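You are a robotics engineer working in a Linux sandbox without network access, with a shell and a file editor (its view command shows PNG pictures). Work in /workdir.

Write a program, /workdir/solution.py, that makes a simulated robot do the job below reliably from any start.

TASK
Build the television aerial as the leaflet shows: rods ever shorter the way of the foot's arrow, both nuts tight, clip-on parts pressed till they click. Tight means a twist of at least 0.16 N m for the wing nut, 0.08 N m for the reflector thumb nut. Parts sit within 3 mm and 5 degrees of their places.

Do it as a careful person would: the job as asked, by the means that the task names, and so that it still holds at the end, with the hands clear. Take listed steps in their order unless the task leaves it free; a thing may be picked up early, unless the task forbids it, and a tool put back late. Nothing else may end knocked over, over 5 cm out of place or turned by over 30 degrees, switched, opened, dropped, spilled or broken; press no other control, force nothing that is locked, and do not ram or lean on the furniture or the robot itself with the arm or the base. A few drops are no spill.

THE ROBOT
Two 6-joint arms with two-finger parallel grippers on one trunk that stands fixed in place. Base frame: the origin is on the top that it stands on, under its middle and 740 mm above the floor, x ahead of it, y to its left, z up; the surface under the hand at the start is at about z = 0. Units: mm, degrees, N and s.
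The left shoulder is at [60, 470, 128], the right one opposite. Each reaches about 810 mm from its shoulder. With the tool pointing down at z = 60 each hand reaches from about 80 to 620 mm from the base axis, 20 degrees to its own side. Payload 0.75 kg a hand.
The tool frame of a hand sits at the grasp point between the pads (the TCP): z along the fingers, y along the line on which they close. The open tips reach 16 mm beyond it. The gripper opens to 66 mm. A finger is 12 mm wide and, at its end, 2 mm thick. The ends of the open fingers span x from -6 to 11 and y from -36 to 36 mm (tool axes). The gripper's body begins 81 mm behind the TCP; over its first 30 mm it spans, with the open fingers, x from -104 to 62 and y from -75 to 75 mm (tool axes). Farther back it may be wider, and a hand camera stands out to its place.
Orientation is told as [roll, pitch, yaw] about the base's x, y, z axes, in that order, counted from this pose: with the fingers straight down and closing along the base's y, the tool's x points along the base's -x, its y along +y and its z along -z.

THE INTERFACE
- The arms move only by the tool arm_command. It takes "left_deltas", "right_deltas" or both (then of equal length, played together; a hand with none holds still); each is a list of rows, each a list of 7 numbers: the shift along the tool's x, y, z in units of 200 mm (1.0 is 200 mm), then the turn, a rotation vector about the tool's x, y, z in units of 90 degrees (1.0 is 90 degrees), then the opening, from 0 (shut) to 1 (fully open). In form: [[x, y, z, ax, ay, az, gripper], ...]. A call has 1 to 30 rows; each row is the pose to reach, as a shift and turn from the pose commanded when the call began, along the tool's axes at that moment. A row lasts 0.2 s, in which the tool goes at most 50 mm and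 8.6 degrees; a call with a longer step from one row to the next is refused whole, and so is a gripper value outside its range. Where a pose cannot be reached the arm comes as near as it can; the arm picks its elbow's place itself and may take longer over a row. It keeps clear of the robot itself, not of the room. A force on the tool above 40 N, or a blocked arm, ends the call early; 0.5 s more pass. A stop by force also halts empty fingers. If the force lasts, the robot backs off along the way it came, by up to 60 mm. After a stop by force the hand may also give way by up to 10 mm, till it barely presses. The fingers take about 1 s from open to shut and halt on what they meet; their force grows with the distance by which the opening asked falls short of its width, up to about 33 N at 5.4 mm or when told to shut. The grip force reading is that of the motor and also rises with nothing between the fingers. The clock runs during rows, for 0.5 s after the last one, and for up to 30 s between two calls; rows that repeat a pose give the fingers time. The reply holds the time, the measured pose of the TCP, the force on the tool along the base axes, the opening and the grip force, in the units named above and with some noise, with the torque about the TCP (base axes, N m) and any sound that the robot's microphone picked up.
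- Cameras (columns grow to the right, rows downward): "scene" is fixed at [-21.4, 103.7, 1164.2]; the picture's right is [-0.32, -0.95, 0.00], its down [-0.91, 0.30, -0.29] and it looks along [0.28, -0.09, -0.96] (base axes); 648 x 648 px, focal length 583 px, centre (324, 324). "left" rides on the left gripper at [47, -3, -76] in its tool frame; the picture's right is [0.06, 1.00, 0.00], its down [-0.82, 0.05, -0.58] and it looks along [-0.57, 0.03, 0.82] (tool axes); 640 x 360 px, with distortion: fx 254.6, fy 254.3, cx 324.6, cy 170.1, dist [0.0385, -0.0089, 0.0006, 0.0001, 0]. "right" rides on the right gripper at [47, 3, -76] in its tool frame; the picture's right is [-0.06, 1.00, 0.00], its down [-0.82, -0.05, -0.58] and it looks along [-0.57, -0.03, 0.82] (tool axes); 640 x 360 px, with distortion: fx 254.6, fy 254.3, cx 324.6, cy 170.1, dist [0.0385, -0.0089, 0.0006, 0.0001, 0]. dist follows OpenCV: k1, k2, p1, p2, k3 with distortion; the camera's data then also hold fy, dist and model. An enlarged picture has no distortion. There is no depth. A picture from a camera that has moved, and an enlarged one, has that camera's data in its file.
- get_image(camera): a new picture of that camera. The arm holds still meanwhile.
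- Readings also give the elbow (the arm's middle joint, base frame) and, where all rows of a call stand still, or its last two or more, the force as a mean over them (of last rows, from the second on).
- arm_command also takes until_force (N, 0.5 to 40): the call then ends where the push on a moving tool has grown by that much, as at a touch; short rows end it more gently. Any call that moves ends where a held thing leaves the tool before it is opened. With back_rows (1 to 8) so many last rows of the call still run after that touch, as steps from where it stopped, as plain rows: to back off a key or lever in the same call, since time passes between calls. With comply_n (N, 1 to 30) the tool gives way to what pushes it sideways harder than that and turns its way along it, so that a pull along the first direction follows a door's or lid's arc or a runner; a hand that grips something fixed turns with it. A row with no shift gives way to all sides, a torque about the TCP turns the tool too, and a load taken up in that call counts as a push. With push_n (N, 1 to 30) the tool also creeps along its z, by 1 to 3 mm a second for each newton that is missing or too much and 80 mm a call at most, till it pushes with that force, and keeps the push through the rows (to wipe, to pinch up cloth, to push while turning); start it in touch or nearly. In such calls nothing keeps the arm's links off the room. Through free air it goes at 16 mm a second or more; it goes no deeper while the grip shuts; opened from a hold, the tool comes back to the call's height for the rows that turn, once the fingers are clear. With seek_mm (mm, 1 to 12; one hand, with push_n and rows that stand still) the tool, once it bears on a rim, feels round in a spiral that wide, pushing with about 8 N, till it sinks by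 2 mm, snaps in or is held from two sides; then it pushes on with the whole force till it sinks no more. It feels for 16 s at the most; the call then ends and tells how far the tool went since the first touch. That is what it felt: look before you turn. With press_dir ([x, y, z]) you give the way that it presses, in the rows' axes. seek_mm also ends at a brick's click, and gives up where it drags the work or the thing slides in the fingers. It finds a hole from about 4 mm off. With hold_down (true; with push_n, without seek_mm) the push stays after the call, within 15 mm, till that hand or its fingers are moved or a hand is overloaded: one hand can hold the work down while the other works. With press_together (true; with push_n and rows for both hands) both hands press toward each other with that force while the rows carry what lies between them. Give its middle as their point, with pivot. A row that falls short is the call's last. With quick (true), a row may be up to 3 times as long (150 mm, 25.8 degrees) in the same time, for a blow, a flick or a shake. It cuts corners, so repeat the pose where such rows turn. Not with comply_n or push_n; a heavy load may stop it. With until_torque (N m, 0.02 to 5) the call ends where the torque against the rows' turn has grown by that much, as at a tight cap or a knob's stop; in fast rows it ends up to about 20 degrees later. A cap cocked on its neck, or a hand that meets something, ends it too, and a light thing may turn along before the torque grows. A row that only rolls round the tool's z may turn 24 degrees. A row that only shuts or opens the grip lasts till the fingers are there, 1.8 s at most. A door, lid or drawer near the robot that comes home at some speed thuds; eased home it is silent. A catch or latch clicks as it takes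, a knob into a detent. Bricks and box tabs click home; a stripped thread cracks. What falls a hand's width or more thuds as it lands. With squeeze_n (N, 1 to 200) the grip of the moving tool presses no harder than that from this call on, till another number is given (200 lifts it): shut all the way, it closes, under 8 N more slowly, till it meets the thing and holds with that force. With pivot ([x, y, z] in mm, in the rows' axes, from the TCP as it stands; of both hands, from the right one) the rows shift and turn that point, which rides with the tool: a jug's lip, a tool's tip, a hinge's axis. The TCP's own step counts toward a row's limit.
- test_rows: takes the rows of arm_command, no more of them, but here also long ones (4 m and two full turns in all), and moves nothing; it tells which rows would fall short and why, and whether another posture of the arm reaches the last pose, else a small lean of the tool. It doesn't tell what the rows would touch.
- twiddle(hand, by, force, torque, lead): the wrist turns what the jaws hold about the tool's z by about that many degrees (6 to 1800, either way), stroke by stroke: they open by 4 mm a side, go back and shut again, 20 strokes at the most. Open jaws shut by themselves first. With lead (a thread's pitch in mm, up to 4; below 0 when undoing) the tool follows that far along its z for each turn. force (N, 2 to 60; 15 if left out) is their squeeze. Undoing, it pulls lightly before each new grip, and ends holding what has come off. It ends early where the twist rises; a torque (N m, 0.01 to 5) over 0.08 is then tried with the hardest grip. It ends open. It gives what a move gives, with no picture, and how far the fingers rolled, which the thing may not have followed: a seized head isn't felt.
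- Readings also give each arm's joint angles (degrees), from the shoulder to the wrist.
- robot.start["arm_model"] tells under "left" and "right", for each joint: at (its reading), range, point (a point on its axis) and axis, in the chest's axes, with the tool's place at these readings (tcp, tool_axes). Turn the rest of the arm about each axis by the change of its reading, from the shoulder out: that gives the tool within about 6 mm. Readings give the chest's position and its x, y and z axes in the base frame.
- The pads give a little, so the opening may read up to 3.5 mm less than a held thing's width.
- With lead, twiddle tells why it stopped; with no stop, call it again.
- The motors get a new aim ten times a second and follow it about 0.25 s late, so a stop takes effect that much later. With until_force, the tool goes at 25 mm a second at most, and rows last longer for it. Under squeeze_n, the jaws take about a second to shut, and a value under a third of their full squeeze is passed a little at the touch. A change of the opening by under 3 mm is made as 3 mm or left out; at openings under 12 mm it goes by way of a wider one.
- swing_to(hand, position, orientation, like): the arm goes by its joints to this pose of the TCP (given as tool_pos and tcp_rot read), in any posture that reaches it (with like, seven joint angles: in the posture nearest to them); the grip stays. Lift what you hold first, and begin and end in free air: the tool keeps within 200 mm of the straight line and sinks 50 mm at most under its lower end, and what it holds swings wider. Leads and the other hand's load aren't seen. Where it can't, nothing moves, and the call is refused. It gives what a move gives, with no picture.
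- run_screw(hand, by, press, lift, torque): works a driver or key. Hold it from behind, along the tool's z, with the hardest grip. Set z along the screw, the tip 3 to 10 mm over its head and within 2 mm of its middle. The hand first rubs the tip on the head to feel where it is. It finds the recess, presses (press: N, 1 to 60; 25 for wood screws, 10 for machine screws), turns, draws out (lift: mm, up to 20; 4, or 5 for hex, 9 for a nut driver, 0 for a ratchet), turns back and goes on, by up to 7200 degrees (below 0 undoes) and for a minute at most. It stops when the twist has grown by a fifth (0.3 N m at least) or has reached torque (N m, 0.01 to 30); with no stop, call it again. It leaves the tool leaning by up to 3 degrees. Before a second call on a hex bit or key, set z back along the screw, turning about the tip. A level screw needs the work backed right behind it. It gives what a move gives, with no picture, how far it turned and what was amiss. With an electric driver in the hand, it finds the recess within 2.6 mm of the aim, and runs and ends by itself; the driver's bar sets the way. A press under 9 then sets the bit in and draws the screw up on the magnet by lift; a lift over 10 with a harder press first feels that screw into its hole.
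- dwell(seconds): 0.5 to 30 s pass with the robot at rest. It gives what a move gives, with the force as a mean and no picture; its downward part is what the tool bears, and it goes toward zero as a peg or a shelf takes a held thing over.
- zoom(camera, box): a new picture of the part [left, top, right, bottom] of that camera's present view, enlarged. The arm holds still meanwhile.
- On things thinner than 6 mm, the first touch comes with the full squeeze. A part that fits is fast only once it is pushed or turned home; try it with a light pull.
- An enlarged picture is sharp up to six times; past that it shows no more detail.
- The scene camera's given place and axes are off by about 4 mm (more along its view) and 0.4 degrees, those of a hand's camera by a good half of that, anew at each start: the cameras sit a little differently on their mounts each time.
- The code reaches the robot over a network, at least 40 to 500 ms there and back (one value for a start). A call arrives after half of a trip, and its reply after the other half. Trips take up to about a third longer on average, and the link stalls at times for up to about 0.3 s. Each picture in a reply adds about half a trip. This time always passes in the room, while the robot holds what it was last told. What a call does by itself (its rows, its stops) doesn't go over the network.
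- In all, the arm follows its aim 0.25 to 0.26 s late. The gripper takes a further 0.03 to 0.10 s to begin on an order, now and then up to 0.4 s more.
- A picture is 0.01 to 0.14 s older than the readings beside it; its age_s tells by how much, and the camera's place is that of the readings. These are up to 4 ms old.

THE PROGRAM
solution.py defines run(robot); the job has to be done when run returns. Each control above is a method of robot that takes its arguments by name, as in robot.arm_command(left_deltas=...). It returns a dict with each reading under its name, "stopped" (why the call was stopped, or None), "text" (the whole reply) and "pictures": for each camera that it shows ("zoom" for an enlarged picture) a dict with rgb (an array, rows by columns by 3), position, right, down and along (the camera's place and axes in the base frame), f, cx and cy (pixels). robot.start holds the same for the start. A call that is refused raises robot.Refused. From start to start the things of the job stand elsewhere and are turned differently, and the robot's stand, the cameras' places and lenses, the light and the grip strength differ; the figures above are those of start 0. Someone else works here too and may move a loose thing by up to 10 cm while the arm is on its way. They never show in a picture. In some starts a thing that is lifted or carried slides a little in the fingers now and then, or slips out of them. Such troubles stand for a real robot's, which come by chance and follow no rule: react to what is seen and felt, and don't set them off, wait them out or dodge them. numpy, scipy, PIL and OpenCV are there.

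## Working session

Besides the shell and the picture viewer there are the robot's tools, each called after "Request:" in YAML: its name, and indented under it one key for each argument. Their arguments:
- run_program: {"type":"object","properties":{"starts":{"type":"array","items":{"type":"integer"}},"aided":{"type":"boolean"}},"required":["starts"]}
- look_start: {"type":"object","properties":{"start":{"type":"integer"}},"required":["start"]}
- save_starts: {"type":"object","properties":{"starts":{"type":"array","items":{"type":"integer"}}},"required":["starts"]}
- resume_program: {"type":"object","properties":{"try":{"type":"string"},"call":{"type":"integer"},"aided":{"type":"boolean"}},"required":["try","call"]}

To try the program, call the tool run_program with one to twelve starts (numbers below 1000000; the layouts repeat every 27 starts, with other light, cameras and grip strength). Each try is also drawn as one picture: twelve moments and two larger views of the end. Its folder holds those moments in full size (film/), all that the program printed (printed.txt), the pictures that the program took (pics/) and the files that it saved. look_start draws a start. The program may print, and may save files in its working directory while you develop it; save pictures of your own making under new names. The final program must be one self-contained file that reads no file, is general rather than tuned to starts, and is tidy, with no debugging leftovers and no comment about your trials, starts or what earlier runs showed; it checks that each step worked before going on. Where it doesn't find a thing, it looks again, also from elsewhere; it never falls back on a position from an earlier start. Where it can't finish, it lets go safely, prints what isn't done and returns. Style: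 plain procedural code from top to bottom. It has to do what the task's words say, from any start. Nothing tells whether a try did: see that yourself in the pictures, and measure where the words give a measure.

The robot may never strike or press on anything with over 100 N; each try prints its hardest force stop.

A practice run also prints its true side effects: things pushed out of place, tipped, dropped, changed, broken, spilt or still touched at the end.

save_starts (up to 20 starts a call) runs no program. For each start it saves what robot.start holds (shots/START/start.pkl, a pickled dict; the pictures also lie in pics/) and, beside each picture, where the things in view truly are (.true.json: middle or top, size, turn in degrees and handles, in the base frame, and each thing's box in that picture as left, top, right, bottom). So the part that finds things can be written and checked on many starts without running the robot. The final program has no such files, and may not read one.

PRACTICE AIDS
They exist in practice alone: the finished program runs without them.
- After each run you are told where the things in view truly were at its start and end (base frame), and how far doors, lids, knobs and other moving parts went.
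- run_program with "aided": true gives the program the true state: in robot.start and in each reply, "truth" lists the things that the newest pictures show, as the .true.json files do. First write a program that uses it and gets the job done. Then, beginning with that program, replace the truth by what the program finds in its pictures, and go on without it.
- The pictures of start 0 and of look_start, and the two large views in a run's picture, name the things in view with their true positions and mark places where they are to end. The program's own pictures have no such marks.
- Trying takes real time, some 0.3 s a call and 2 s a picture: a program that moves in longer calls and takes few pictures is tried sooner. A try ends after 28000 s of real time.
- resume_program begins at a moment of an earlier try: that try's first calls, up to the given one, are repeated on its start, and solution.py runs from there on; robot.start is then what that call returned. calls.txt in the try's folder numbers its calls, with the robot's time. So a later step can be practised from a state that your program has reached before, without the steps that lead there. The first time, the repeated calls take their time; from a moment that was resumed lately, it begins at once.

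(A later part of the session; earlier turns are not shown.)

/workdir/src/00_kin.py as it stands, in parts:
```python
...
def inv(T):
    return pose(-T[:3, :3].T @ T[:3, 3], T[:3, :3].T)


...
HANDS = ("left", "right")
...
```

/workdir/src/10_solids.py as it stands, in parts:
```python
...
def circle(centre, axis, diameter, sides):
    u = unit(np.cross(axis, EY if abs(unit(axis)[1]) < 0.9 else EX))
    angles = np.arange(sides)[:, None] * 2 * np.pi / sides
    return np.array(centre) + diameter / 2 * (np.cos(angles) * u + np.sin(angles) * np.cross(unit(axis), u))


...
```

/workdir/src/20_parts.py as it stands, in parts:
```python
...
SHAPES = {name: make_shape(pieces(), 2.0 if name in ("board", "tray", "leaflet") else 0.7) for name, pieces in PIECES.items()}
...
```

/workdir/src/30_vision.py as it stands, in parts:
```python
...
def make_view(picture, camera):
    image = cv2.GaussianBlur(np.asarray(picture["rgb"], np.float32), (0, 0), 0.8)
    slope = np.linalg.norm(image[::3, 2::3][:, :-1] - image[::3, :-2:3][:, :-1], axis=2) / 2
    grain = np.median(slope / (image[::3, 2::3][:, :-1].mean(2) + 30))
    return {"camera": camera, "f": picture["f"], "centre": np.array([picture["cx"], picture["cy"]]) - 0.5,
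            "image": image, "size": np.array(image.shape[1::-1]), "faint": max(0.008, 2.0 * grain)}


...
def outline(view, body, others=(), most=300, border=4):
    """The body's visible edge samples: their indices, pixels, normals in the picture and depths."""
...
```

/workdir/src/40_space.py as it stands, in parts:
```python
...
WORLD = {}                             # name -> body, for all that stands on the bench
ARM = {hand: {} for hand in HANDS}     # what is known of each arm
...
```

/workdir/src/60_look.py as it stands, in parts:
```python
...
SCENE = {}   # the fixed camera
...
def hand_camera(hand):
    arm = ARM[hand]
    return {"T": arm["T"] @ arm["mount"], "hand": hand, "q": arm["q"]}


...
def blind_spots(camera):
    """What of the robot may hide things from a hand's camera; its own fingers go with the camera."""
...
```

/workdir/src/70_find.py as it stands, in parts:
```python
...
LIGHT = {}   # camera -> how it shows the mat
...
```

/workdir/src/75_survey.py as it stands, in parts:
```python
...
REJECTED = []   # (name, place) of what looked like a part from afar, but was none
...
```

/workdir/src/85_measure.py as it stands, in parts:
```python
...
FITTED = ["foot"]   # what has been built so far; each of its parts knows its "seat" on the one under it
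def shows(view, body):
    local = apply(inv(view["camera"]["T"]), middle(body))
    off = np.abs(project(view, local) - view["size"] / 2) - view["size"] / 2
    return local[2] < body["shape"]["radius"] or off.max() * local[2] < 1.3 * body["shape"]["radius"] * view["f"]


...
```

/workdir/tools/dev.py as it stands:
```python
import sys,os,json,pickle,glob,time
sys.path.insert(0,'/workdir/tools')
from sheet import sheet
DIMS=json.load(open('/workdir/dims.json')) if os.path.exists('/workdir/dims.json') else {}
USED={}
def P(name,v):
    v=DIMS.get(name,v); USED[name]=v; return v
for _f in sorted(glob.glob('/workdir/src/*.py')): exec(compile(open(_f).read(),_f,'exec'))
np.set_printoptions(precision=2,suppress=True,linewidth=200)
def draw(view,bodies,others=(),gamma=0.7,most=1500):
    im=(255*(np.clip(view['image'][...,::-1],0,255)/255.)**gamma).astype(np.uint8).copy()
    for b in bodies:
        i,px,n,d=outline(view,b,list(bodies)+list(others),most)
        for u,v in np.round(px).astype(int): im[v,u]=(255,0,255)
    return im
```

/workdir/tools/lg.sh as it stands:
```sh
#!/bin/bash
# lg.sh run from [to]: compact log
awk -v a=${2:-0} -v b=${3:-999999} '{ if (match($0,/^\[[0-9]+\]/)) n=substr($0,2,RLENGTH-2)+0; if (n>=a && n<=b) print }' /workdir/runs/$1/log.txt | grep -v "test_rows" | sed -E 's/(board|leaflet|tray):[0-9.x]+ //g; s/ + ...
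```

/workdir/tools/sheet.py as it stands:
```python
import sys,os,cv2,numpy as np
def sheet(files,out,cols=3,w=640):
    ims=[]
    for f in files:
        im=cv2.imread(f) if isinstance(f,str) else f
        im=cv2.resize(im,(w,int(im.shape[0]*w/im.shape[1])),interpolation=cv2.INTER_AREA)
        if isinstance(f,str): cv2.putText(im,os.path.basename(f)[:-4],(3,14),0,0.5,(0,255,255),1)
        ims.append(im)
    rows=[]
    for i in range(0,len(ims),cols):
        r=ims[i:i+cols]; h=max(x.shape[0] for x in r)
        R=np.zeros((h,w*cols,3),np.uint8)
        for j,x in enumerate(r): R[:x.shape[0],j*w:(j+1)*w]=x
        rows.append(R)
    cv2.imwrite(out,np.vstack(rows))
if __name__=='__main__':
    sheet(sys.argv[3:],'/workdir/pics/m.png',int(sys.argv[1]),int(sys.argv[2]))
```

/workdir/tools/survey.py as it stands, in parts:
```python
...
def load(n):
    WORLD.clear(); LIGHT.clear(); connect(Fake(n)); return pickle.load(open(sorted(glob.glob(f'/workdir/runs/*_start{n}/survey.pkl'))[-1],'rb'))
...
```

```bash
cd /workdir; cat > tools/replay.py <<'EOF'
from dev import *
def load_ck(path):
    d = pickle.load(open(path, "rb"))
    WORLD.clear(); WORLD.update({k: dict(v, shape=SHAPES[k]) for k, v in d["world"].items()})
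    for h in HANDS: ARM[h].clear(); ARM[h].update(d["arm"][h])
    SCENE.update(d["scene"]); LIGHT.update(d["light"]); REJECTED[:] = d["rejected"]; FITTED[:] = d["fitted"]
def load_pic(f):
    j=json.load(open(f[:-4]+'.json')); j['rgb']=cv2.imread(f)[...,::-1]; return j
COL={'mast':(0,255,255),'foot':(0,255,0),'boom':(255,0,255)}
def big(view,box,k,bodies=None,gamma=0.55):
    x0,y0,x1,y1=box
    im=(255*(np.clip(view['image'][y0:y1,x0:x1,::-1],0,255)/255.)**gamma).astype(np.uint8)
    im=cv2.resize(im,None,fx=k,fy=k,interpolation=cv2.INTER_CUBIC)
    for n,b in WORLD.items():
        if bodies is not None and n not in bodies or not shows(view,b): continue
        for u,v in outline(view,b,list(WORLD.values()),3000)[1]:
            cv2.circle(im,(int((u-x0+.5)*k),int((v-y0+.5)*k)),1,COL.get(n,(0,0,255)),-1)
    return im
EOF
cat runs/021_start1/pics/188_zoom.json | head -c 900; echo
cat > /tmp/r.py <<'EOF'
import sys; sys.path.insert(0,'/workdir/tools')
from replay import *
R='/workdir/runs/021_start1/'
load_ck(R+'ck_over_boom.pkl')
cams={h:hand_camera(h) for h in HANDS}
vs=[dict(make_view(load_pic(R+f'pics/{n}_zoom.png'),cams[h]),blind=blind_spots(cams[h])) for n,h in ((188,'left'),(189,'left'),(190,'right'),(191,'right'))]
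a=big(vs[0],(200,0,420,240),3); b=big(vs[2],(240,0,400,120),6)
cv2.imwrite('/workdir/pics/m.png',np.hstack([a,b]))
print(inv(WORLD['foot']['T'])@WORLD['mast']['T'])
EOF
OMP_NUM_THREADS=1 python /tmp/r.py
```

```text
{"position": [361.9, -17.7, 243.3], "right": [-0.9953, -0.0817, -0.052], "down": [-0.0967, 0.8051, 0.5852], "along": [-0.0059, 0.5874, -0.8092], "f": 587.2, "cx": 309.7, "cy": 255.2, "age_s": 0.109}
[[ 1.    0.01 -0.    0.86]
 [-0.01  1.   -0.01 -2.51]
 [ 0.    0.01  1.   16.31]
 [ 0.    0.    0.    1.  ]]
```

View /workdir/pics/m.png

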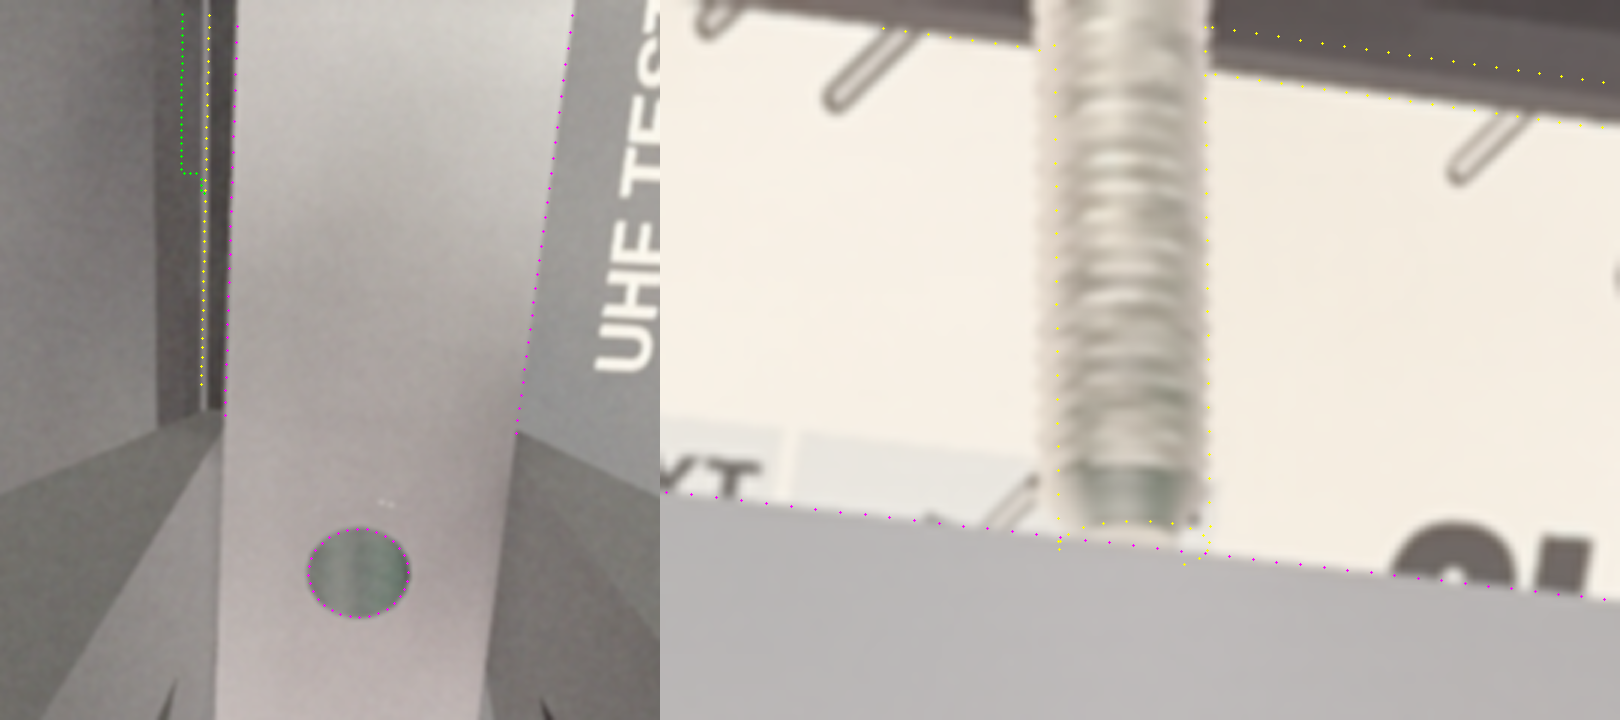

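```bash
cd /workdir; W=190 tools/lg.sh 021_start0 86 | head -50; sed -n 1,175p src/70_find.py
```

```text
[86] observe left d[0.18 1.4 0.66]/0.1 right d[0.32 0.93 0.38]/0.2 foot:0.75x906 dipole:0.67x881 reflector:0.83x814 lid:0.97x196 boom:0.96x300 balun:0.84x620 cap:0.86x111 mast:0.91x1048 
[86] grip [0. 0.14 1.26] [0.62 0.1 0.55] width 18.9
[86] offset mast [ 0.62 -1.66 29.53] [-0.11 -0.23 0.09]
[86] checkpoint over_mast
[87] offset mast [1.89 0.41 0.58] [ 0.08 -0.12 -0.1 ]
[87] lag [ 0.28 -1.73 1.95] F [ 0.3 -3.5 0.8] M [0.02 0.05 0.1 ] w 18.9
[87] > let_go left 5
[93] observe left d[-0.08 0.37 -0.17]/0.6 right d[-0.66 -0.73 -0.12]/0.1 foot:0.83x1616 dipole:0.68x874 reflector:0.89x801 lid:0.98x236 boom:1.00x298 orange:0.63x46 balun:0.77x680 cap:0.84x2
[93] offset mast [ 0.22 0.4 -0.11] [-0.3 0.03 0.1 ]
[93] checkpoint mast
[93] > inspect boom
[100] recognise boom {'score': 0.79, 'edges': 0.62, 'colour': 0.35, 'shown': 0.67, 'seen': 1439.0} off [ 33.5 176.5]
[100] < inspect False
[100] > inspect boom
[100] < inspect TROUBLE the left arm has no free way
Traceback (most recent call last):
 File "solution.py", line 2074, in run
 name = "boom"; hand, turn = fetch(name); entry = STEPS[name][3]
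 ~~~~~^^^^^^
 File "solution.py", line 2049, in fetch
 locate(name)
 ~~~~~~^^^^^^
 File "solution.py", line 1831, in locate
 if inspect(name):
 ~~~~~~~^^^^^^
 File "solution.py", line 2003, in g
 try: r = f(*a, **k)
 ~^^^^^^^^^
 File "solution.py", line 1792, in inspect
 if ARM[hand]["held"] or not go_and_look(hand, aim, (far, far + 50), (65, 50)):
 ~~~~~~~~~~~^^^^^^^^^^^^^^^^^^^^^^^^^^^^^^^^^^^^^^
 File "solution.py", line 1062, in go_and_look
 travel(hand, T)
 ~~~~~~^^^^^^^^^
 File "solution.py", line 945, in travel
 rest(OTHER[hand])
 ~~~~^^^^^^^^^^^^^
 File "solution.py", line 971, in rest
 travel(hand, modelled_pose(hand, rest_posture(hand), ARM[hand]["model"]))
 ~~~~~~^^^^^^^^^^^^^^^^^^^^^^^^^^^^^^^^^^^^^^^^^^^^^^^^^^^^^^^^^^^^^^^^^^^
 File "solution.py", line 950, in travel
 raise Trouble(f"the {hand} arm has no free way")
<run_path>.Trouble: the left arm has no free way
[100] cpu 43


# ---------------------------------------------------------------- finding things whose place is not known
# A colour is a range of log(red / green), log(blue / green) and log brightness, in the light that makes the mat MAT.

MAT = np.array([-0.33, -0.14, 0.0], np.float32)
COLOURS = {"metal": ((-0.15, 0.05), (-0.12, 0.05), (-0.25, 2)), "grey": ((-0.08, 0.02), (-0.04, 0.04), (-0.15, 0.9)),
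           "white": ((-0.08, 0.05), (-0.1, 0.03), (0.2, 2)), "black": ((-0.12, 0.05), (-0.06, 0.06), (-3, -0.35)),
           "dark": ((-0.1, 0.05), (-0.05, 0.08), (-3, -0.1)), "red": ((0.6, 2), (-0.25, 0.05), (-0.8, 0.4)),
           "orange": ((0.35, 0.8), (-1.1, -0.45), (-0.5, 0.5)), "yellow": ((0, 0.2), (-2, -0.8), (-0.35, 0.7)),
           "green": ((-1.1, -0.5), (-0.8, -0.35), (-0.7, 0.3)), "blue": ((-0.7, -0.25), (0.38, 0.9), (-0.7, 0.3)),
           "brass": ((-0.05, 0.3), (-1.1, -0.58), (-0.8, 0.3)), "board": ((-0.5, -0.3), (-0.55, -0.32), (-0.8, -0.2)),
           "mat": ((-0.4, -0.26), (-0.18, -0.1), (-0.35, 0.3)), "wood": ((0.05, 0.25), (-0.42, -0.22), (-0.5, 0.4)),
           "mixed": ((-0.5, 0.7), (-1, 0.1), (-2, 0.3))}
LABELS = {colour: i + 1 for i, colour in enumerate(COLOURS)}
LIGHT = {}   # camera -> how it shows the mat

UPRIGHT, UPTURNED, ON_SIDE, ON_END = np.eye(3), rot(EX, 180), rot(EX, 90), rot(EY, 90)
# For each part, in the order of the search: the colour and the point to look for, and the ways in which it may lie,
# each with the turn about the vertical after which it looks the same again.
LOOKS = {"foot": ("black", (0, 0, 30), [(rot(EZ, yaw), 90) for yaw in (0, 90, 180, 270)]),
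         "dipole": ("black", (0, 0, 12), [(UPRIGHT, 180), (UPTURNED, 180)]),
         "reflector": ("black", (-15, 0, 0), [(UPRIGHT, 360), (ON_END.T, 360), (rot(EY, 115), 360)]),
         "lid": ("grey", (0, 0, 0), [(UPRIGHT, 180), (UPTURNED, 180)]),
         "boom": ("metal", (0, 0, -7.5), [(UPRIGHT, 180)]),
         "mast": ("metal", (0, 0, 50), [(ON_SIDE, 360), (UPRIGHT, 180)]),
         **{colour: (colour, (0, 0, 2), [(UPRIGHT, 180), (ON_END, 360), (rot(EY, 120), 360), (UPTURNED, 180)]) for colour in RODS},
         "balun": ("board", (0, 0, 2), [(UPRIGHT, 180), (rot(EX, 120), 360), (rot(EY, 116), 360)]),
         "clamp": ("metal", (0, 0, 0), [(UPRIGHT, 180), (UPTURNED, 180), (ON_SIDE, 360), (ON_END, 360)]),
         "wing nut": ("metal", (0, 0, 7), [(ON_SIDE, 360), (UPRIGHT, 180), (UPTURNED, 180)]),
         "thumb nut": ("brass", (0, 0, 8), [(UPRIGHT, 1), (UPTURNED, 1), (ON_SIDE, 360)]),
         "cap": ("red", (0, 0, 8), [(UPRIGHT, 1), (UPTURNED, 1), (ON_SIDE, 360)])}
PLATES = ("mat", "dark", "wood")   # colours of faces on which things may lie


def tints(image):
    red, green, blue = np.moveaxis(np.log(image + 12), -1, 0)
    return np.stack([red - green, blue - green, np.log(image.mean(-1) + 12)], -1)


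def likeness(tint, colour):
    low, high = np.array(COLOURS[colour], np.float32).T
    beyond = np.maximum(np.maximum(low - tint, tint - high), 0) / np.array([0.07, 0.07, 0.18], np.float32)
    return 1 / (1 + np.sum(beyond * beyond, -1)) ** 1.5


def paint(view, bodies, skip=()):
    """A picture of the bodies in which each pixel holds the label of its colour."""
    canvas, back = np.zeros(view["size"][::-1], np.uint8), inv(view["camera"]["T"])
    for body in bodies:
        for solid in sorted(body["shape"]["solids"], key=lambda s: -s["size"]):
            corners = apply(back @ body["T"], solid["corners"])
            if corners[:, 2].max() > 20 and solid["colour"] not in skip:
                corners[:, 2] = np.maximum(corners[:, 2], 5)
                hull = cv2.convexHull(np.int32(16 * np.clip(project(view, corners), -2e4, 2e4)))
                cv2.fillConvexPoly(canvas, hull, LABELS[solid["colour"]], shift=4)
    return canvas


def light_of(view):
    """How the view shows the mat; where too little of it is in sight, as that camera last did."""
    name, tint = view["camera"].get("hand", "scene"), tints(view["image"][::5, ::5])
    if "board" in WORLD:
        mat = paint(view, [*WORLD.values(), *blind(view)])[::5, ::5] == LABELS["mat"]
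        if mat.sum() > 400:
            LIGHT[name] = np.median(tint[mat], 0)
    green = tint[..., 0] + tint[..., 1]
    return LIGHT.get(name, np.median(tint[green <= np.percentile(green, 20)], 0))


def free_pixels(level, known):
    return level["clear"] & (cv2.dilate(paint(level, known, PLATES), np.ones((3, 3))) == 0)


def level_view(view, low, high, scale, known=()):
    """The view as from the same eye looking straight down, of the bench from low to high at scale pixels a mm."""
    eye, down = view["camera"]["T"][:3, 3], UPTURNED
    out = {"camera": {"T": pose(eye, down)}, "f": scale * (eye[2] - 12), "faint": view["faint"], "scale": scale,
           "centre": scale * np.array([eye[0] - low[0], high[1] - eye[1]]),
           "size": np.int32(scale * np.subtract(high, low)[:2])}
    lenses = [np.array([[v["f"], 0, v["centre"][0]], [0, v["f"], v["centre"][1]], [0, 0, 1]]) for v in (view, out)]
    warp, size = lenses[1] @ down.T @ view["camera"]["T"][:3, :3] @ np.linalg.inv(lenses[0]), out["size"].tolist()
    if "light" not in view:
        view["light"] = light_of(view)
        view["clear"] = cv2.erode(np.uint8((paint(view, blind(view)) == 0) & view["image"].any(2)), np.ones((9, 9)))
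    out["image"] = cv2.warpPerspective(view["image"], warp, size, borderMode=cv2.BORDER_REPLICATE)
    out["clear"] = cv2.warpPerspective(view["clear"], warp, size) > 0
    out["free"] = free_pixels(out, known)
    out["tint"] = tints(out["image"]) - view["light"] + MAT
    coarse = cv2.resize(np.uint8(np.clip(128 + 80 * out["tint"], 0, 255)), None, fx=0.33 / scale, fy=0.33 / scale)
    ground = (np.float32(cv2.resize(cv2.medianBlur(coarse, 27), size)) - 128) / 80
    out["odd"] = np.minimum(np.linalg.norm((out["tint"] - ground) * np.float32([5, 5, 3]), axis=2), 1)
    return out


def support_height(points):
    """The height of the bench, a board or the foot's plate under each of the points."""
    height = np.zeros(len(points))
    for name in ("board", "tray", "foot"):
        if name in WORLD:
            plate = WORLD[name]["shape"]["solids"][0]["corners"].max(0)
            inside = np.all(np.abs(apply(inv(WORLD[name]["T"]), points)[:, :2]) < plate[:2], 1)
            height[inside] = WORLD[name]["T"][2, 3] + plate[2]
    return height


def laid_down(T, shape, eye):
    """The pose moved along the line of sight till the shape rests on what is under it."""
    points = apply(T, shape["probes"])
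    ray = eye - apply(T, shape["centre"])
    ground = support_height(points)
    rise = np.max(ground - points[:, 2]) if np.mean(ground > ground.min()) > 0.25 else ground.min() - points[:, 2].min()
    return shifted(T, ray / ray[2] * rise)


def slide(level, shape, T, reach, near=None):
    """Slides the shape over the level view by up to reach mm; gives the best score and pose.

    With near (a pixel), only what lies round that counts."""
    body, reach = body_at(T, shape), int(reach * level["scale"])
    if ("maps", id(shape)) not in level:
        wanted = {solid["colour"] for solid in shape["solids"]}
        colours = [np.where(level["free"], likeness(level["tint"], c), np.float32(0.25)) if c in wanted else None for c in COLOURS]
        level["maps", id(shape)] = np.where(level["free"], edge_maps(level, 1), np.float32(0.25)), colours
    edges, colours = level["maps", id(shape)]
    _, pixels, normals, _ = outline(level, body, most=150 if near is None else 500, border=-reach)
    labels = paint(dict(level, f=level["f"] / 2, centre=level["centre"] / 2, size=level["size"] // 2), [body])
    inside = cv2.findNonZero(labels)
    inside = np.zeros((0, 2), int) if inside is None else inside.reshape(-1, 2)
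    if near is not None:
        keep = np.flatnonzero(np.linalg.norm(pixels - near, axis=1) < 36 * level["scale"])
        pixels, normals = pixels[keep[::1 + len(keep) // 70]], normals[keep[::1 + len(keep) // 70]]
        inside = inside[np.linalg.norm(2 * inside - near, axis=1) < 36 * level["scale"]]
    if len(pixels) < 8 or not len(inside):
        return 0, T
    found = labels[inside[:, 1], inside[:, 0]]
    groups = [inside[found == label] for label in np.unique(found)]
    inside = np.vstack([g[np.linspace(0, len(g) - 1, 6 + 30 * len(g) // len(inside)).astype(int)] for g in groups])
    scores = (0.6 * slide_scores(edges, directions(normals), pixels, reach, level["size"])
              + 0.4 * slide_scores(colours, labels[inside[:, 1], inside[:, 0]] - 1, 2 * inside, reach, level["size"]))
    v, u = np.unravel_index(np.argmax(scores), scores.shape)
    mm = (level["camera"]["T"][2, 3] - middle(body)[2]) / level["f"]
    return scores[v, u], shifted(T, mm * np.array([u - reach, reach - v, 0]))


def best_slide(level, shape, poses, reach, near=None):
    return max((slide(level, shape, T, reach, near) for T in poses), key=lambda result: result[0])


def turns_about(T, point, angles):
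    return [pose(point, rot(EZ, angle)) @ pose(-point) @ T for angle in angles]


def whole_boom(level, T):
    """From a pose that lies somewhere along the boom, the one that has both ends right."""
    for _ in range(2):
        T = best_slide(level, SHAPES["boom"], [T @ pose(EX * x) for x in range(-200, 201, 20)], 11)[1]
        score, T = best_slide(level, SHAPES["boom"], turns_about(T, T[:3, 3], np.arange(-3, 4) * 0.4), 4)
    return score, T


def guesses(view, name, spot, known, reach=10):
    """The likeliest poses, with scores, of the part whose marked point shows near this spot of the bench."""
    _, anchor, rests = LOOKS[name]
    shape, eye = SHAPES[name], view["camera"]["T"][:3, 3]
    large, half = shape["radius"] > 40, (2 if name == "boom" else 1.2) * shape["radius"] + reach + 35
    level = level_view(view, spot - half, spot + half, 1.0 if large else 1.5, known)
    near, found = project(level, apply(inv(level["camera"]["T"]), spot)) if large else None, []
    for rest, period in rests:
        starts = turns_about(pose(spot - rest @ anchor, rest), spot, range(0, period, 15))
        tries = [slide(level, shape, laid_down(T, shape, eye), reach, near) for T in starts]
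        scores = np.array([score for score, _ in tries])
        peaks = np.flatnonzero((scores >= np.roll(scores, 1)) & (scores >= np.roll(scores, -1)) & (scores > 0.36))
        for score, T in (tries[i] for i in peaks[np.argsort(-scores[peaks])][:2]):
            for step in (4, 1.3) if large else (5,):
```

```bash
cd /workdir; sed -n 175,320p src/70_find.py; cat src/75_survey.py
```

```text
            for step in (4, 1.3) if large else (5,):
                score, T = best_slide(level, shape, turns_about(T, apply(T, anchor), np.arange(-2, 3) * step), 5)
            found.append((score, T))
    if name == "boom" and found:
        return [whole_boom(level, max(found, key=lambda f: f[0])[1])]
    if name == "mast":
        found = [best_slide(level, shape, [T @ pose(EZ * z) for z in (-30, -15, 0, 15, 30)], 8) if T[2, 2] < 0.5 else (score, T)
                 for score, T in found + [(0, T @ pose(EZ * 100, UPTURNED)) for _, T in found]]
    return found


def seeds(level, name, count):
    """The spots of the bench that stand out most in the colour and size of the part, and by how much."""
    colour, scale = LOOKS[name][0], level["scale"]
    size = np.linalg.norm(np.ptp(np.vstack([s["corners"] for s in SHAPES[name]["solids"] if s["colour"] == colour]), axis=0))
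    like = cv2.GaussianBlur(likeness(level["tint"], colour) * level["odd"] * level["free"], (0, 0), 2 * scale)
    _, patches, boxes, centres = cv2.connectedComponentsWithStats(np.uint8(like > 0.25))
    fitting = np.exp(-0.4 * np.abs(np.log(np.hypot(boxes[:, 2], boxes[:, 3]) / (scale * size)))) * (np.arange(len(boxes)) > 0)
    strength = cv2.GaussianBlur(like, (0, 0), 4.5 * scale) * np.float32(fitting)[patches]
    rows, columns = np.nonzero(patches)
    strength[rows, columns] *= 1 - 0.3 * np.tanh(np.hypot(*((columns, rows) - centres[patches[rows, columns]].T)) / (scale * size))
    strength[paint(level, [WORLD[n] for n in ("tray", "foot") if n in WORLD and n != name]) > 0] *= 0.4
    out = []
    while len(out) < count and strength.max() > 0.05:
        v, u = np.unravel_index(np.argmax(strength), strength.shape)
        out.append((strength[v, u], level["camera"]["T"][:3, 3] * [1, 1, 0] + [*((u, v) - level["centre"]) * [1, -1] / scale, 12]))
        strength[patches == patches[v, u]] *= 0.6
        cv2.circle(strength, (int(u), int(v)), int(22 * scale), 0, -1)
    return out


def rest_tie(body):
    """A loose part lies on what is under it, about as flat as it does now; at a board's edge that is less sure."""
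    up, points = np.abs(body["T"][2, :3]), apply(body["T"], body["shape"]["probes"])
    edge = np.ptp(support_height(points + 4 * np.sign(points - middle(body)))) > 1
    return tie(None, body, 6 - (2 if edge else 5) * up ** 8, 12 if edge else 4 + 6 * up)


def best_views(views, body, known):
    """The views, one a camera and three at most, that show the body best."""
    if len(views) == 1:
        return views
    worth, chosen = [], {}
    for view in views:
        local = apply(inv(view["camera"]["T"]), middle(body))
        off = np.abs(project(view, local) - view["size"] / 2) - view["size"] / 2
        near = local[2] > 20 and off.max() * local[2] < body["shape"]["radius"] * view["f"]
        points = apply(body["T"], body["shape"]["probes"][::1 + len(body["shape"]["probes"]) // 40])
        pixels = project(view, apply(inv(view["camera"]["T"]), points))
        inside = points[np.all((pixels > 0) & (pixels < view["size"]), 1) & near]
        shown = in_sight(view["camera"]["T"][:3, 3], inside, [*known, *blind(view)]).sum() if len(inside) else 0
        worth.append(shown / len(points) * min(view["f"] / np.linalg.norm(local), 3))
    for i in np.argsort(worth)[::-1]:
        if worth[i] > 0.5 * max(worth):
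            chosen.setdefault(id(views[i]["camera"]), views[i])
    return list(chosen.values())[:3]


def best_twin(views, body, known):
    """The boom either way round and on any face: the pose whose pegs, hole and stud the views bear out."""
    def evidence(T):
        twin = body_at(T, body["shape"])
        total = 0.0
        for view in views:
            index, pixels, normals, _ = outline(view, twin, known, 4000)
            small = np.abs(body["shape"]["points"][index, 1]) < 4
            small &= np.abs(body["shape"]["points"][index, 0]) < 206
            if small.any():
                offsets, strength = edges_across(view, pixels[small], normals[small], 3)
                total += np.sum((strength * np.exp(-0.5 * (offsets / 1.5) ** 2)).max(1) - 0.12)
        return total

    return max((body["T"] @ pose(-7.5 * EZ, rot(EZ, yaw) @ rot(EX, roll)) @ pose(7.5 * EZ)
                for yaw in (0, 180) for roll in (0, 90, 180, 270)), key=evidence)


def colour_score(view, name, body, known):
    """How well the colours in and round the body's outline agree with it, and which share of it is in sight."""
    low = middle(body) - 1.3 * body["shape"]["radius"] - 35
    level = level_view(view, low, 2 * middle(body) - low, 1.0 if body["shape"]["radius"] > 40 else 1.5, known)
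    labels, own = paint(level, [body]), LOOKS[name][0]
    likes = {colour: likeness(level["tint"][where], colour) for colour, label in LABELS.items()
             if (where := (labels == label) & level["free"]).any()}
    if own not in likes:
        return 0.0, 0.0
    ring = (cv2.dilate(labels, np.ones((11, 11))) > 0) & (cv2.dilate(labels, np.ones((5, 5))) == 0) & level["free"]
    spill = np.sum(likeness(level["tint"][ring], own) * level["odd"][ring]) / (1 + ring.sum())
    return (likes[own].mean() + np.concatenate([*likes.values()]).mean()) / 2 - spill, level["free"][labels > 0].mean()


def judge(views, name, T, known):
    """The part fitted to the views from this pose on, with how well its edges and colours agree with them."""
    body, eye = body_at(T, SHAPES[name], edges=0.0, colour=0.0, shown=0.0, seen=0), views[0]["camera"]["T"][:3, 3]
    body["T"] = laid_down(T, body["shape"], eye)
    views = best_views(views, body, known)
    if not views:
        return body
    fit(views, [body], [body], [rest_tie(body)], known, search=5 * (len(views) > 1), rounds=(9, 6))
    if name == "boom":
        body["T"] = best_twin(views, body, known)
    _, matches = fit(views, [body], [body], [rest_tie(body)], known, rounds=(4, 3), most=1500)
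    if len(views) == 1:
        body["T"] = laid_down(body["T"], body["shape"], eye)
    if body["seen"] > 25:
        colours, shares = np.array([colour_score(view, name, body, known) for view in views]).T
        body.update(edges=np.concatenate([m["weight"] for m in matches]).mean(), shown=shares.max(),
                    colour=np.average(colours, weights=shares + 1e-6))
    return body


def recognise(views, name, spots, known, reach=10, also=()):
    """The best fit of the part near any of the spots, each of which goes with a view; or None."""
    found = sorted((g for view, spot in spots for g in guesses(view, name, spot, known, reach)), key=lambda g: -g[0])
    poses = [*also] + [T for score, T in found[:6] if score > max(0.4, found[0][0] - 0.15)]
    bodies = [judge(views, name, T, known) for T in poses]
    for body in bodies:
        rivals = max(b["seen"] for b in bodies if np.linalg.norm(middle(b) - middle(body)) < 20 + 0.5 * b["shape"]["radius"])
        body["score"] = body["edges"] + 0.5 * body["colour"]
        body["rank"] = body["score"] + 0.2 * body["shown"] - 0.6 * (body["edges"] - 0.3) * (1 - body["seen"] / max(rivals, 1))
    return max(bodies, key=lambda body: body["rank"], default=None)


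def find_fixtures(view):
    """Finds the kit's board, the tray of leads and the leaflet, and corrects the fixed camera's pose by the board."""
    level = level_view(view, (-150, -1150), (850, 900), 0.4)
    score, T = best_slide(level, SHAPES["board"], [pose((340, 0, 0), rot(EZ, yaw)) for yaw in range(-100, -79, 2)], 330)
    board = WORLD["board"] = body_at(T, SHAPES["board"])
    fit([view], [board], [board, SCENE], [tie(None, SCENE, 5, 0.5), tie(None, board, (9, 9, 0.01), (0.01, 0.01, 2))],
        rounds=(14, 8, 4), most=600)
    if board["matched"] < 0.4:
        raise Trouble("the kit's board is not in sight")
    del view["light"]
    whole = dict(make_view(SCENE["picture"], SCENE), blind=RIG["arms at start"])
    level = level_view(whole, (-150, -1150), (1250, 900), 0.4)
    for name, places in (("tray", [(580, 0, 0)]), ("leaflet", [(x, 185, 0) for x in range(-160, 161, 40)])):
        T = best_slide(level, SHAPES[name], [board["T"] @ pose(place) for place in places], 30)[1]
        body = WORLD[name] = body_at(T, SHAPES[name])
        fit([view, whole], [body], [body], [tie(None, body, (20, 20, 0.01), (0.01, 0.01, 3))], search=15)


# ---------------------------------------------------------------- the survey: what lies where, and how the arms truly stand

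REJECTED = []   # (name, place) of what looked like a part from afar, but was none


def look_for(views, names):
    """Searches the views for the parts; those found go into the world. A view tells the "area" that it shows."""
    levels = [(view, level_view(view, *view["area"], 1.0 if view["camera"] is SCENE else 0.7)) for view in views if "area" in view]
    for name in names:
        known, spots, chosen = [body for other, body in WORLD.items() if other != name], [], []
        for view, level in levels:
            spots += [(strength, view, spot) for strength, spot in seeds(dict(level, free=free_pixels(level, known)), name, 4)]
        for _, view, spot in sorted(spots, key=lambda s: -s[0]):
            if (sum(np.linalg.norm(spot - other) < 20 for _, other in chosen) < 2
                    and not any(name == other and np.linalg.norm((spot - place)[:2]) < 25 for other, place in REJECTED)):
                chosen.append((view, spot))
        for batch in (chosen[:2], chosen[2:4], chosen[4:8]):
            body = recognise(views, name, batch, known)
            if body and body["shown"] > 0.45 and body["score"] > max(0.86, WORLD.get(name, {}).get("score", 0)):
                WORLD[name] = body
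                if body["score"] > 1.05:
                    break
    if "foot" in names and "foot" in WORLD:
        T = WORLD["foot"]["T"]
        WORLD["foot"]["T"] = pose([*T[:2, 3], 8], frame(T[:3, 3], T[:3, 1], EZ)[:3, :3])


def missing():
    return [name for name in LOOKS if name not in WORLD]


def register(view, degrees):
    """Finds the pose of a hand's camera, which may be off by so many degrees, from the known things."""
    camera, bodies, results = view["camera"], standing(), []
    start = camera["T"]
    for roll in range(-degrees, degrees + 1, 2):
        camera["T"] = start @ pose(R=rot(EZ, roll))
        outlines = [outline(view, body, bodies, 60) for body in bodies]
        pixels, normals = (np.vstack([o[k] for o in outlines]) for k in (1, 2))
        if len(pixels) < 30:
            continue
        right, down = np.degrees(best_shift(view, pixels, normals, (0.03 + 0.024 * degrees) * view["f"]) / (1.15 * view["f"]))
        camera["T"] = camera["T"] @ pose(R=rot(EY, -right) @ rot(EX, down))
        fit([view], bodies, [camera], [tie(None, camera, 2 + 2 * degrees, 1 + degrees / 2)], rounds=(14, 10, 6, 3), most=80)
        results.append((sum(b["matched"] * b["seen"] for b in bodies) / (30 + sum(b["seen"] for b in bodies)), camera["T"]))
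    share, camera["T"] = max(results, key=lambda result: result[0], default=(0, start))
    return share > 0.45


def mount_from(view):
    """Where the camera sits on its hand, going by the fingertips in its view."""
    arm, camera = ARM[view["camera"]["hand"]], view["camera"]
    tool = {"T": camera["T"] @ inv(arm["mount"])}
    tips = finger_bodies(tool["T"], arm["width"], FINGERTIPS)
    ties = [tie(None, tool, 3, 0.3)] + [tie(tool, tip, (0.01, 0.05, 0.01), 0.01) for tip in tips]
    fit([dict(view, blind=())], tips, [tool] + tips, ties, rounds=(22, 12, 6, 3))
    return inv(tool["T"]) @ camera["T"]


def fit_model(hand):
    """Fits the arm's errors to the camera poses that have been measured."""
    arm = ARM[hand]
    qs = np.array([camera["q"] for camera in arm["samples"]])
    seen = np.array([inv(camera["T"]) for camera in arm["samples"]])
    slack = np.diag([0.7] * 3 + [np.radians(0.12)] * 3) ** 2
    weights = np.array([np.linalg.inv(np.linalg.cholesky(camera["doubt"] + slack)) for camera in arm["samples"]])

    def misfit(scaled):
        errors = seen @ modelled_pose(hand, qs, scaled * MODEL_SPREAD) @ arm["mount"]
        errors = np.hstack([errors[:, :3, 3], Rotation.from_matrix(errors[:, :3, :3]).as_rotvec()])
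        return np.r_[np.einsum("nij,nj->ni", weights, errors).ravel(), scaled]

    arm["model"] = least_squares(misfit, arm["model"] / MODEL_SPREAD, loss="soft_l1", f_scale=2.0).x * MODEL_SPREAD
    update_pose(hand)


def adjust_all(views):
    """Fits all cameras and all things to all the views at once, and the arms to the cameras."""
    cameras = list({id(view["camera"]): view["camera"] for view in views if view["camera"] is not SCENE}.values())
    bodies = standing()
    ties = [tie(None, camera, 8, 2) for camera in cameras] + [tie(None, SCENE, 5, 0.5)]
    for name, body in WORLD.items():
        flat = {"board": (0.01, 0.01), "tray": (3, 1), "leaflet": (5, 1), "foot": (3, 1)}.get(name)
        ties.append(tie(None, body, (flat[0], flat[0], 0.02), (0.02, 0.02, flat[1])) if flat else rest_tie(body))
    information, _ = fit(views, bodies, cameras + [SCENE] + bodies, ties, rounds=(7, 3), most=150)
    doubts = np.linalg.inv(information)
    for i, camera in enumerate(cameras):
        camera["doubt"] = doubts[6 * i:6 * i + 6, 6 * i:6 * i + 6]
    for hand in {camera["hand"] for camera in cameras}:
        fit_model(hand)


def complete(views):
    """Brings all views into agreement, drops what they do not bear out and looks for what is missing."""
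    adjust_all(views)
    for name in LOOKS:
        if name in WORLD and WORLD[name]["matched"] < 0.62:
            del WORLD[name]
    if missing():
        look_for(views, missing())
    adjust_all(views)


def learn_from(view):
    """Uses a hand's wide view to know the arm better. Tells whether it was of use."""
    camera = view["camera"]
    arm = ARM[camera["hand"]]
    if not (len(arm["samples"]) > 1 and register(view, 2) or register(view, 4 if len(arm["samples"]) > 2 else 8)):
        return False
    camera["doubt"] = np.diag([1.5] * 3 + [np.radians(0.3)] * 3) ** 2
    arm["samples"].append(camera)
    fit_model(camera["hand"])
    return True


def scan_aims(hand):
    """Spots spread over the hand's half of the bench, first those with most known things round them."""
    board, s = WORLD["board"]["T"][:3, 3], -SIDE[hand]
    aims = [np.array([x, y, 10.0]) for x, y in ((board[0] + 25, board[1] + 70 * s), (board[0] + 50, board[1] + 300 * s),
                                                (board[0] + 40, board[1] + 430 * s), (190, 300 * s), (200, 60 * s))]
    return sorted(aims, key=lambda aim: -min(3, sum(np.linalg.norm(middle(b) - aim) < 170 for b in standing("board"))))


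def survey():
    """Finds the things on the bench and calibrates both arms."""
    picture = RIG["robot"].start["pictures"]["scene"]
    SCENE.update(picture=picture, T=camera_pose(picture))
    for hand in HANDS:
        rest(hand)
    views = [dict(scene_view(), area=(BENCH.min(0), BENCH.max(0)))]
    find_fixtures(views[0])
    look_for(views, missing())
    for hand in HANDS:
        mounts = []
        for aim in scan_aims(hand):
            if go_and_look(hand, aim):
                camera = hand_camera(hand)
                wide, close = hand_view(camera), dict(hand_view(camera, aim, 260), area=(aim - 230, aim + 230))
                mounts.append(mount_from(close))
                ARM[hand]["mount"] = mounts[np.argmin([sum(gap(a, b)[0] for b in mounts) for a in mounts])]
                wide["blind"] = close["blind"] = blind_spots(camera)
                if learn_from(wide):
                    views += [wide, close]
        rest(hand)
        if len(ARM[hand]["samples"]) < 3:
            raise Trouble(f"the {hand} camera does not see enough of the bench")
    complete(views)
```

```bash
cd /workdir; ls runs/021_start0/pics | grep zoom.png | tail -7 | sed 's|^|runs/021_start0/pics/|' | tail -6 | xargs python tools/sheet.py 3 480
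```

```text
(no output)
```

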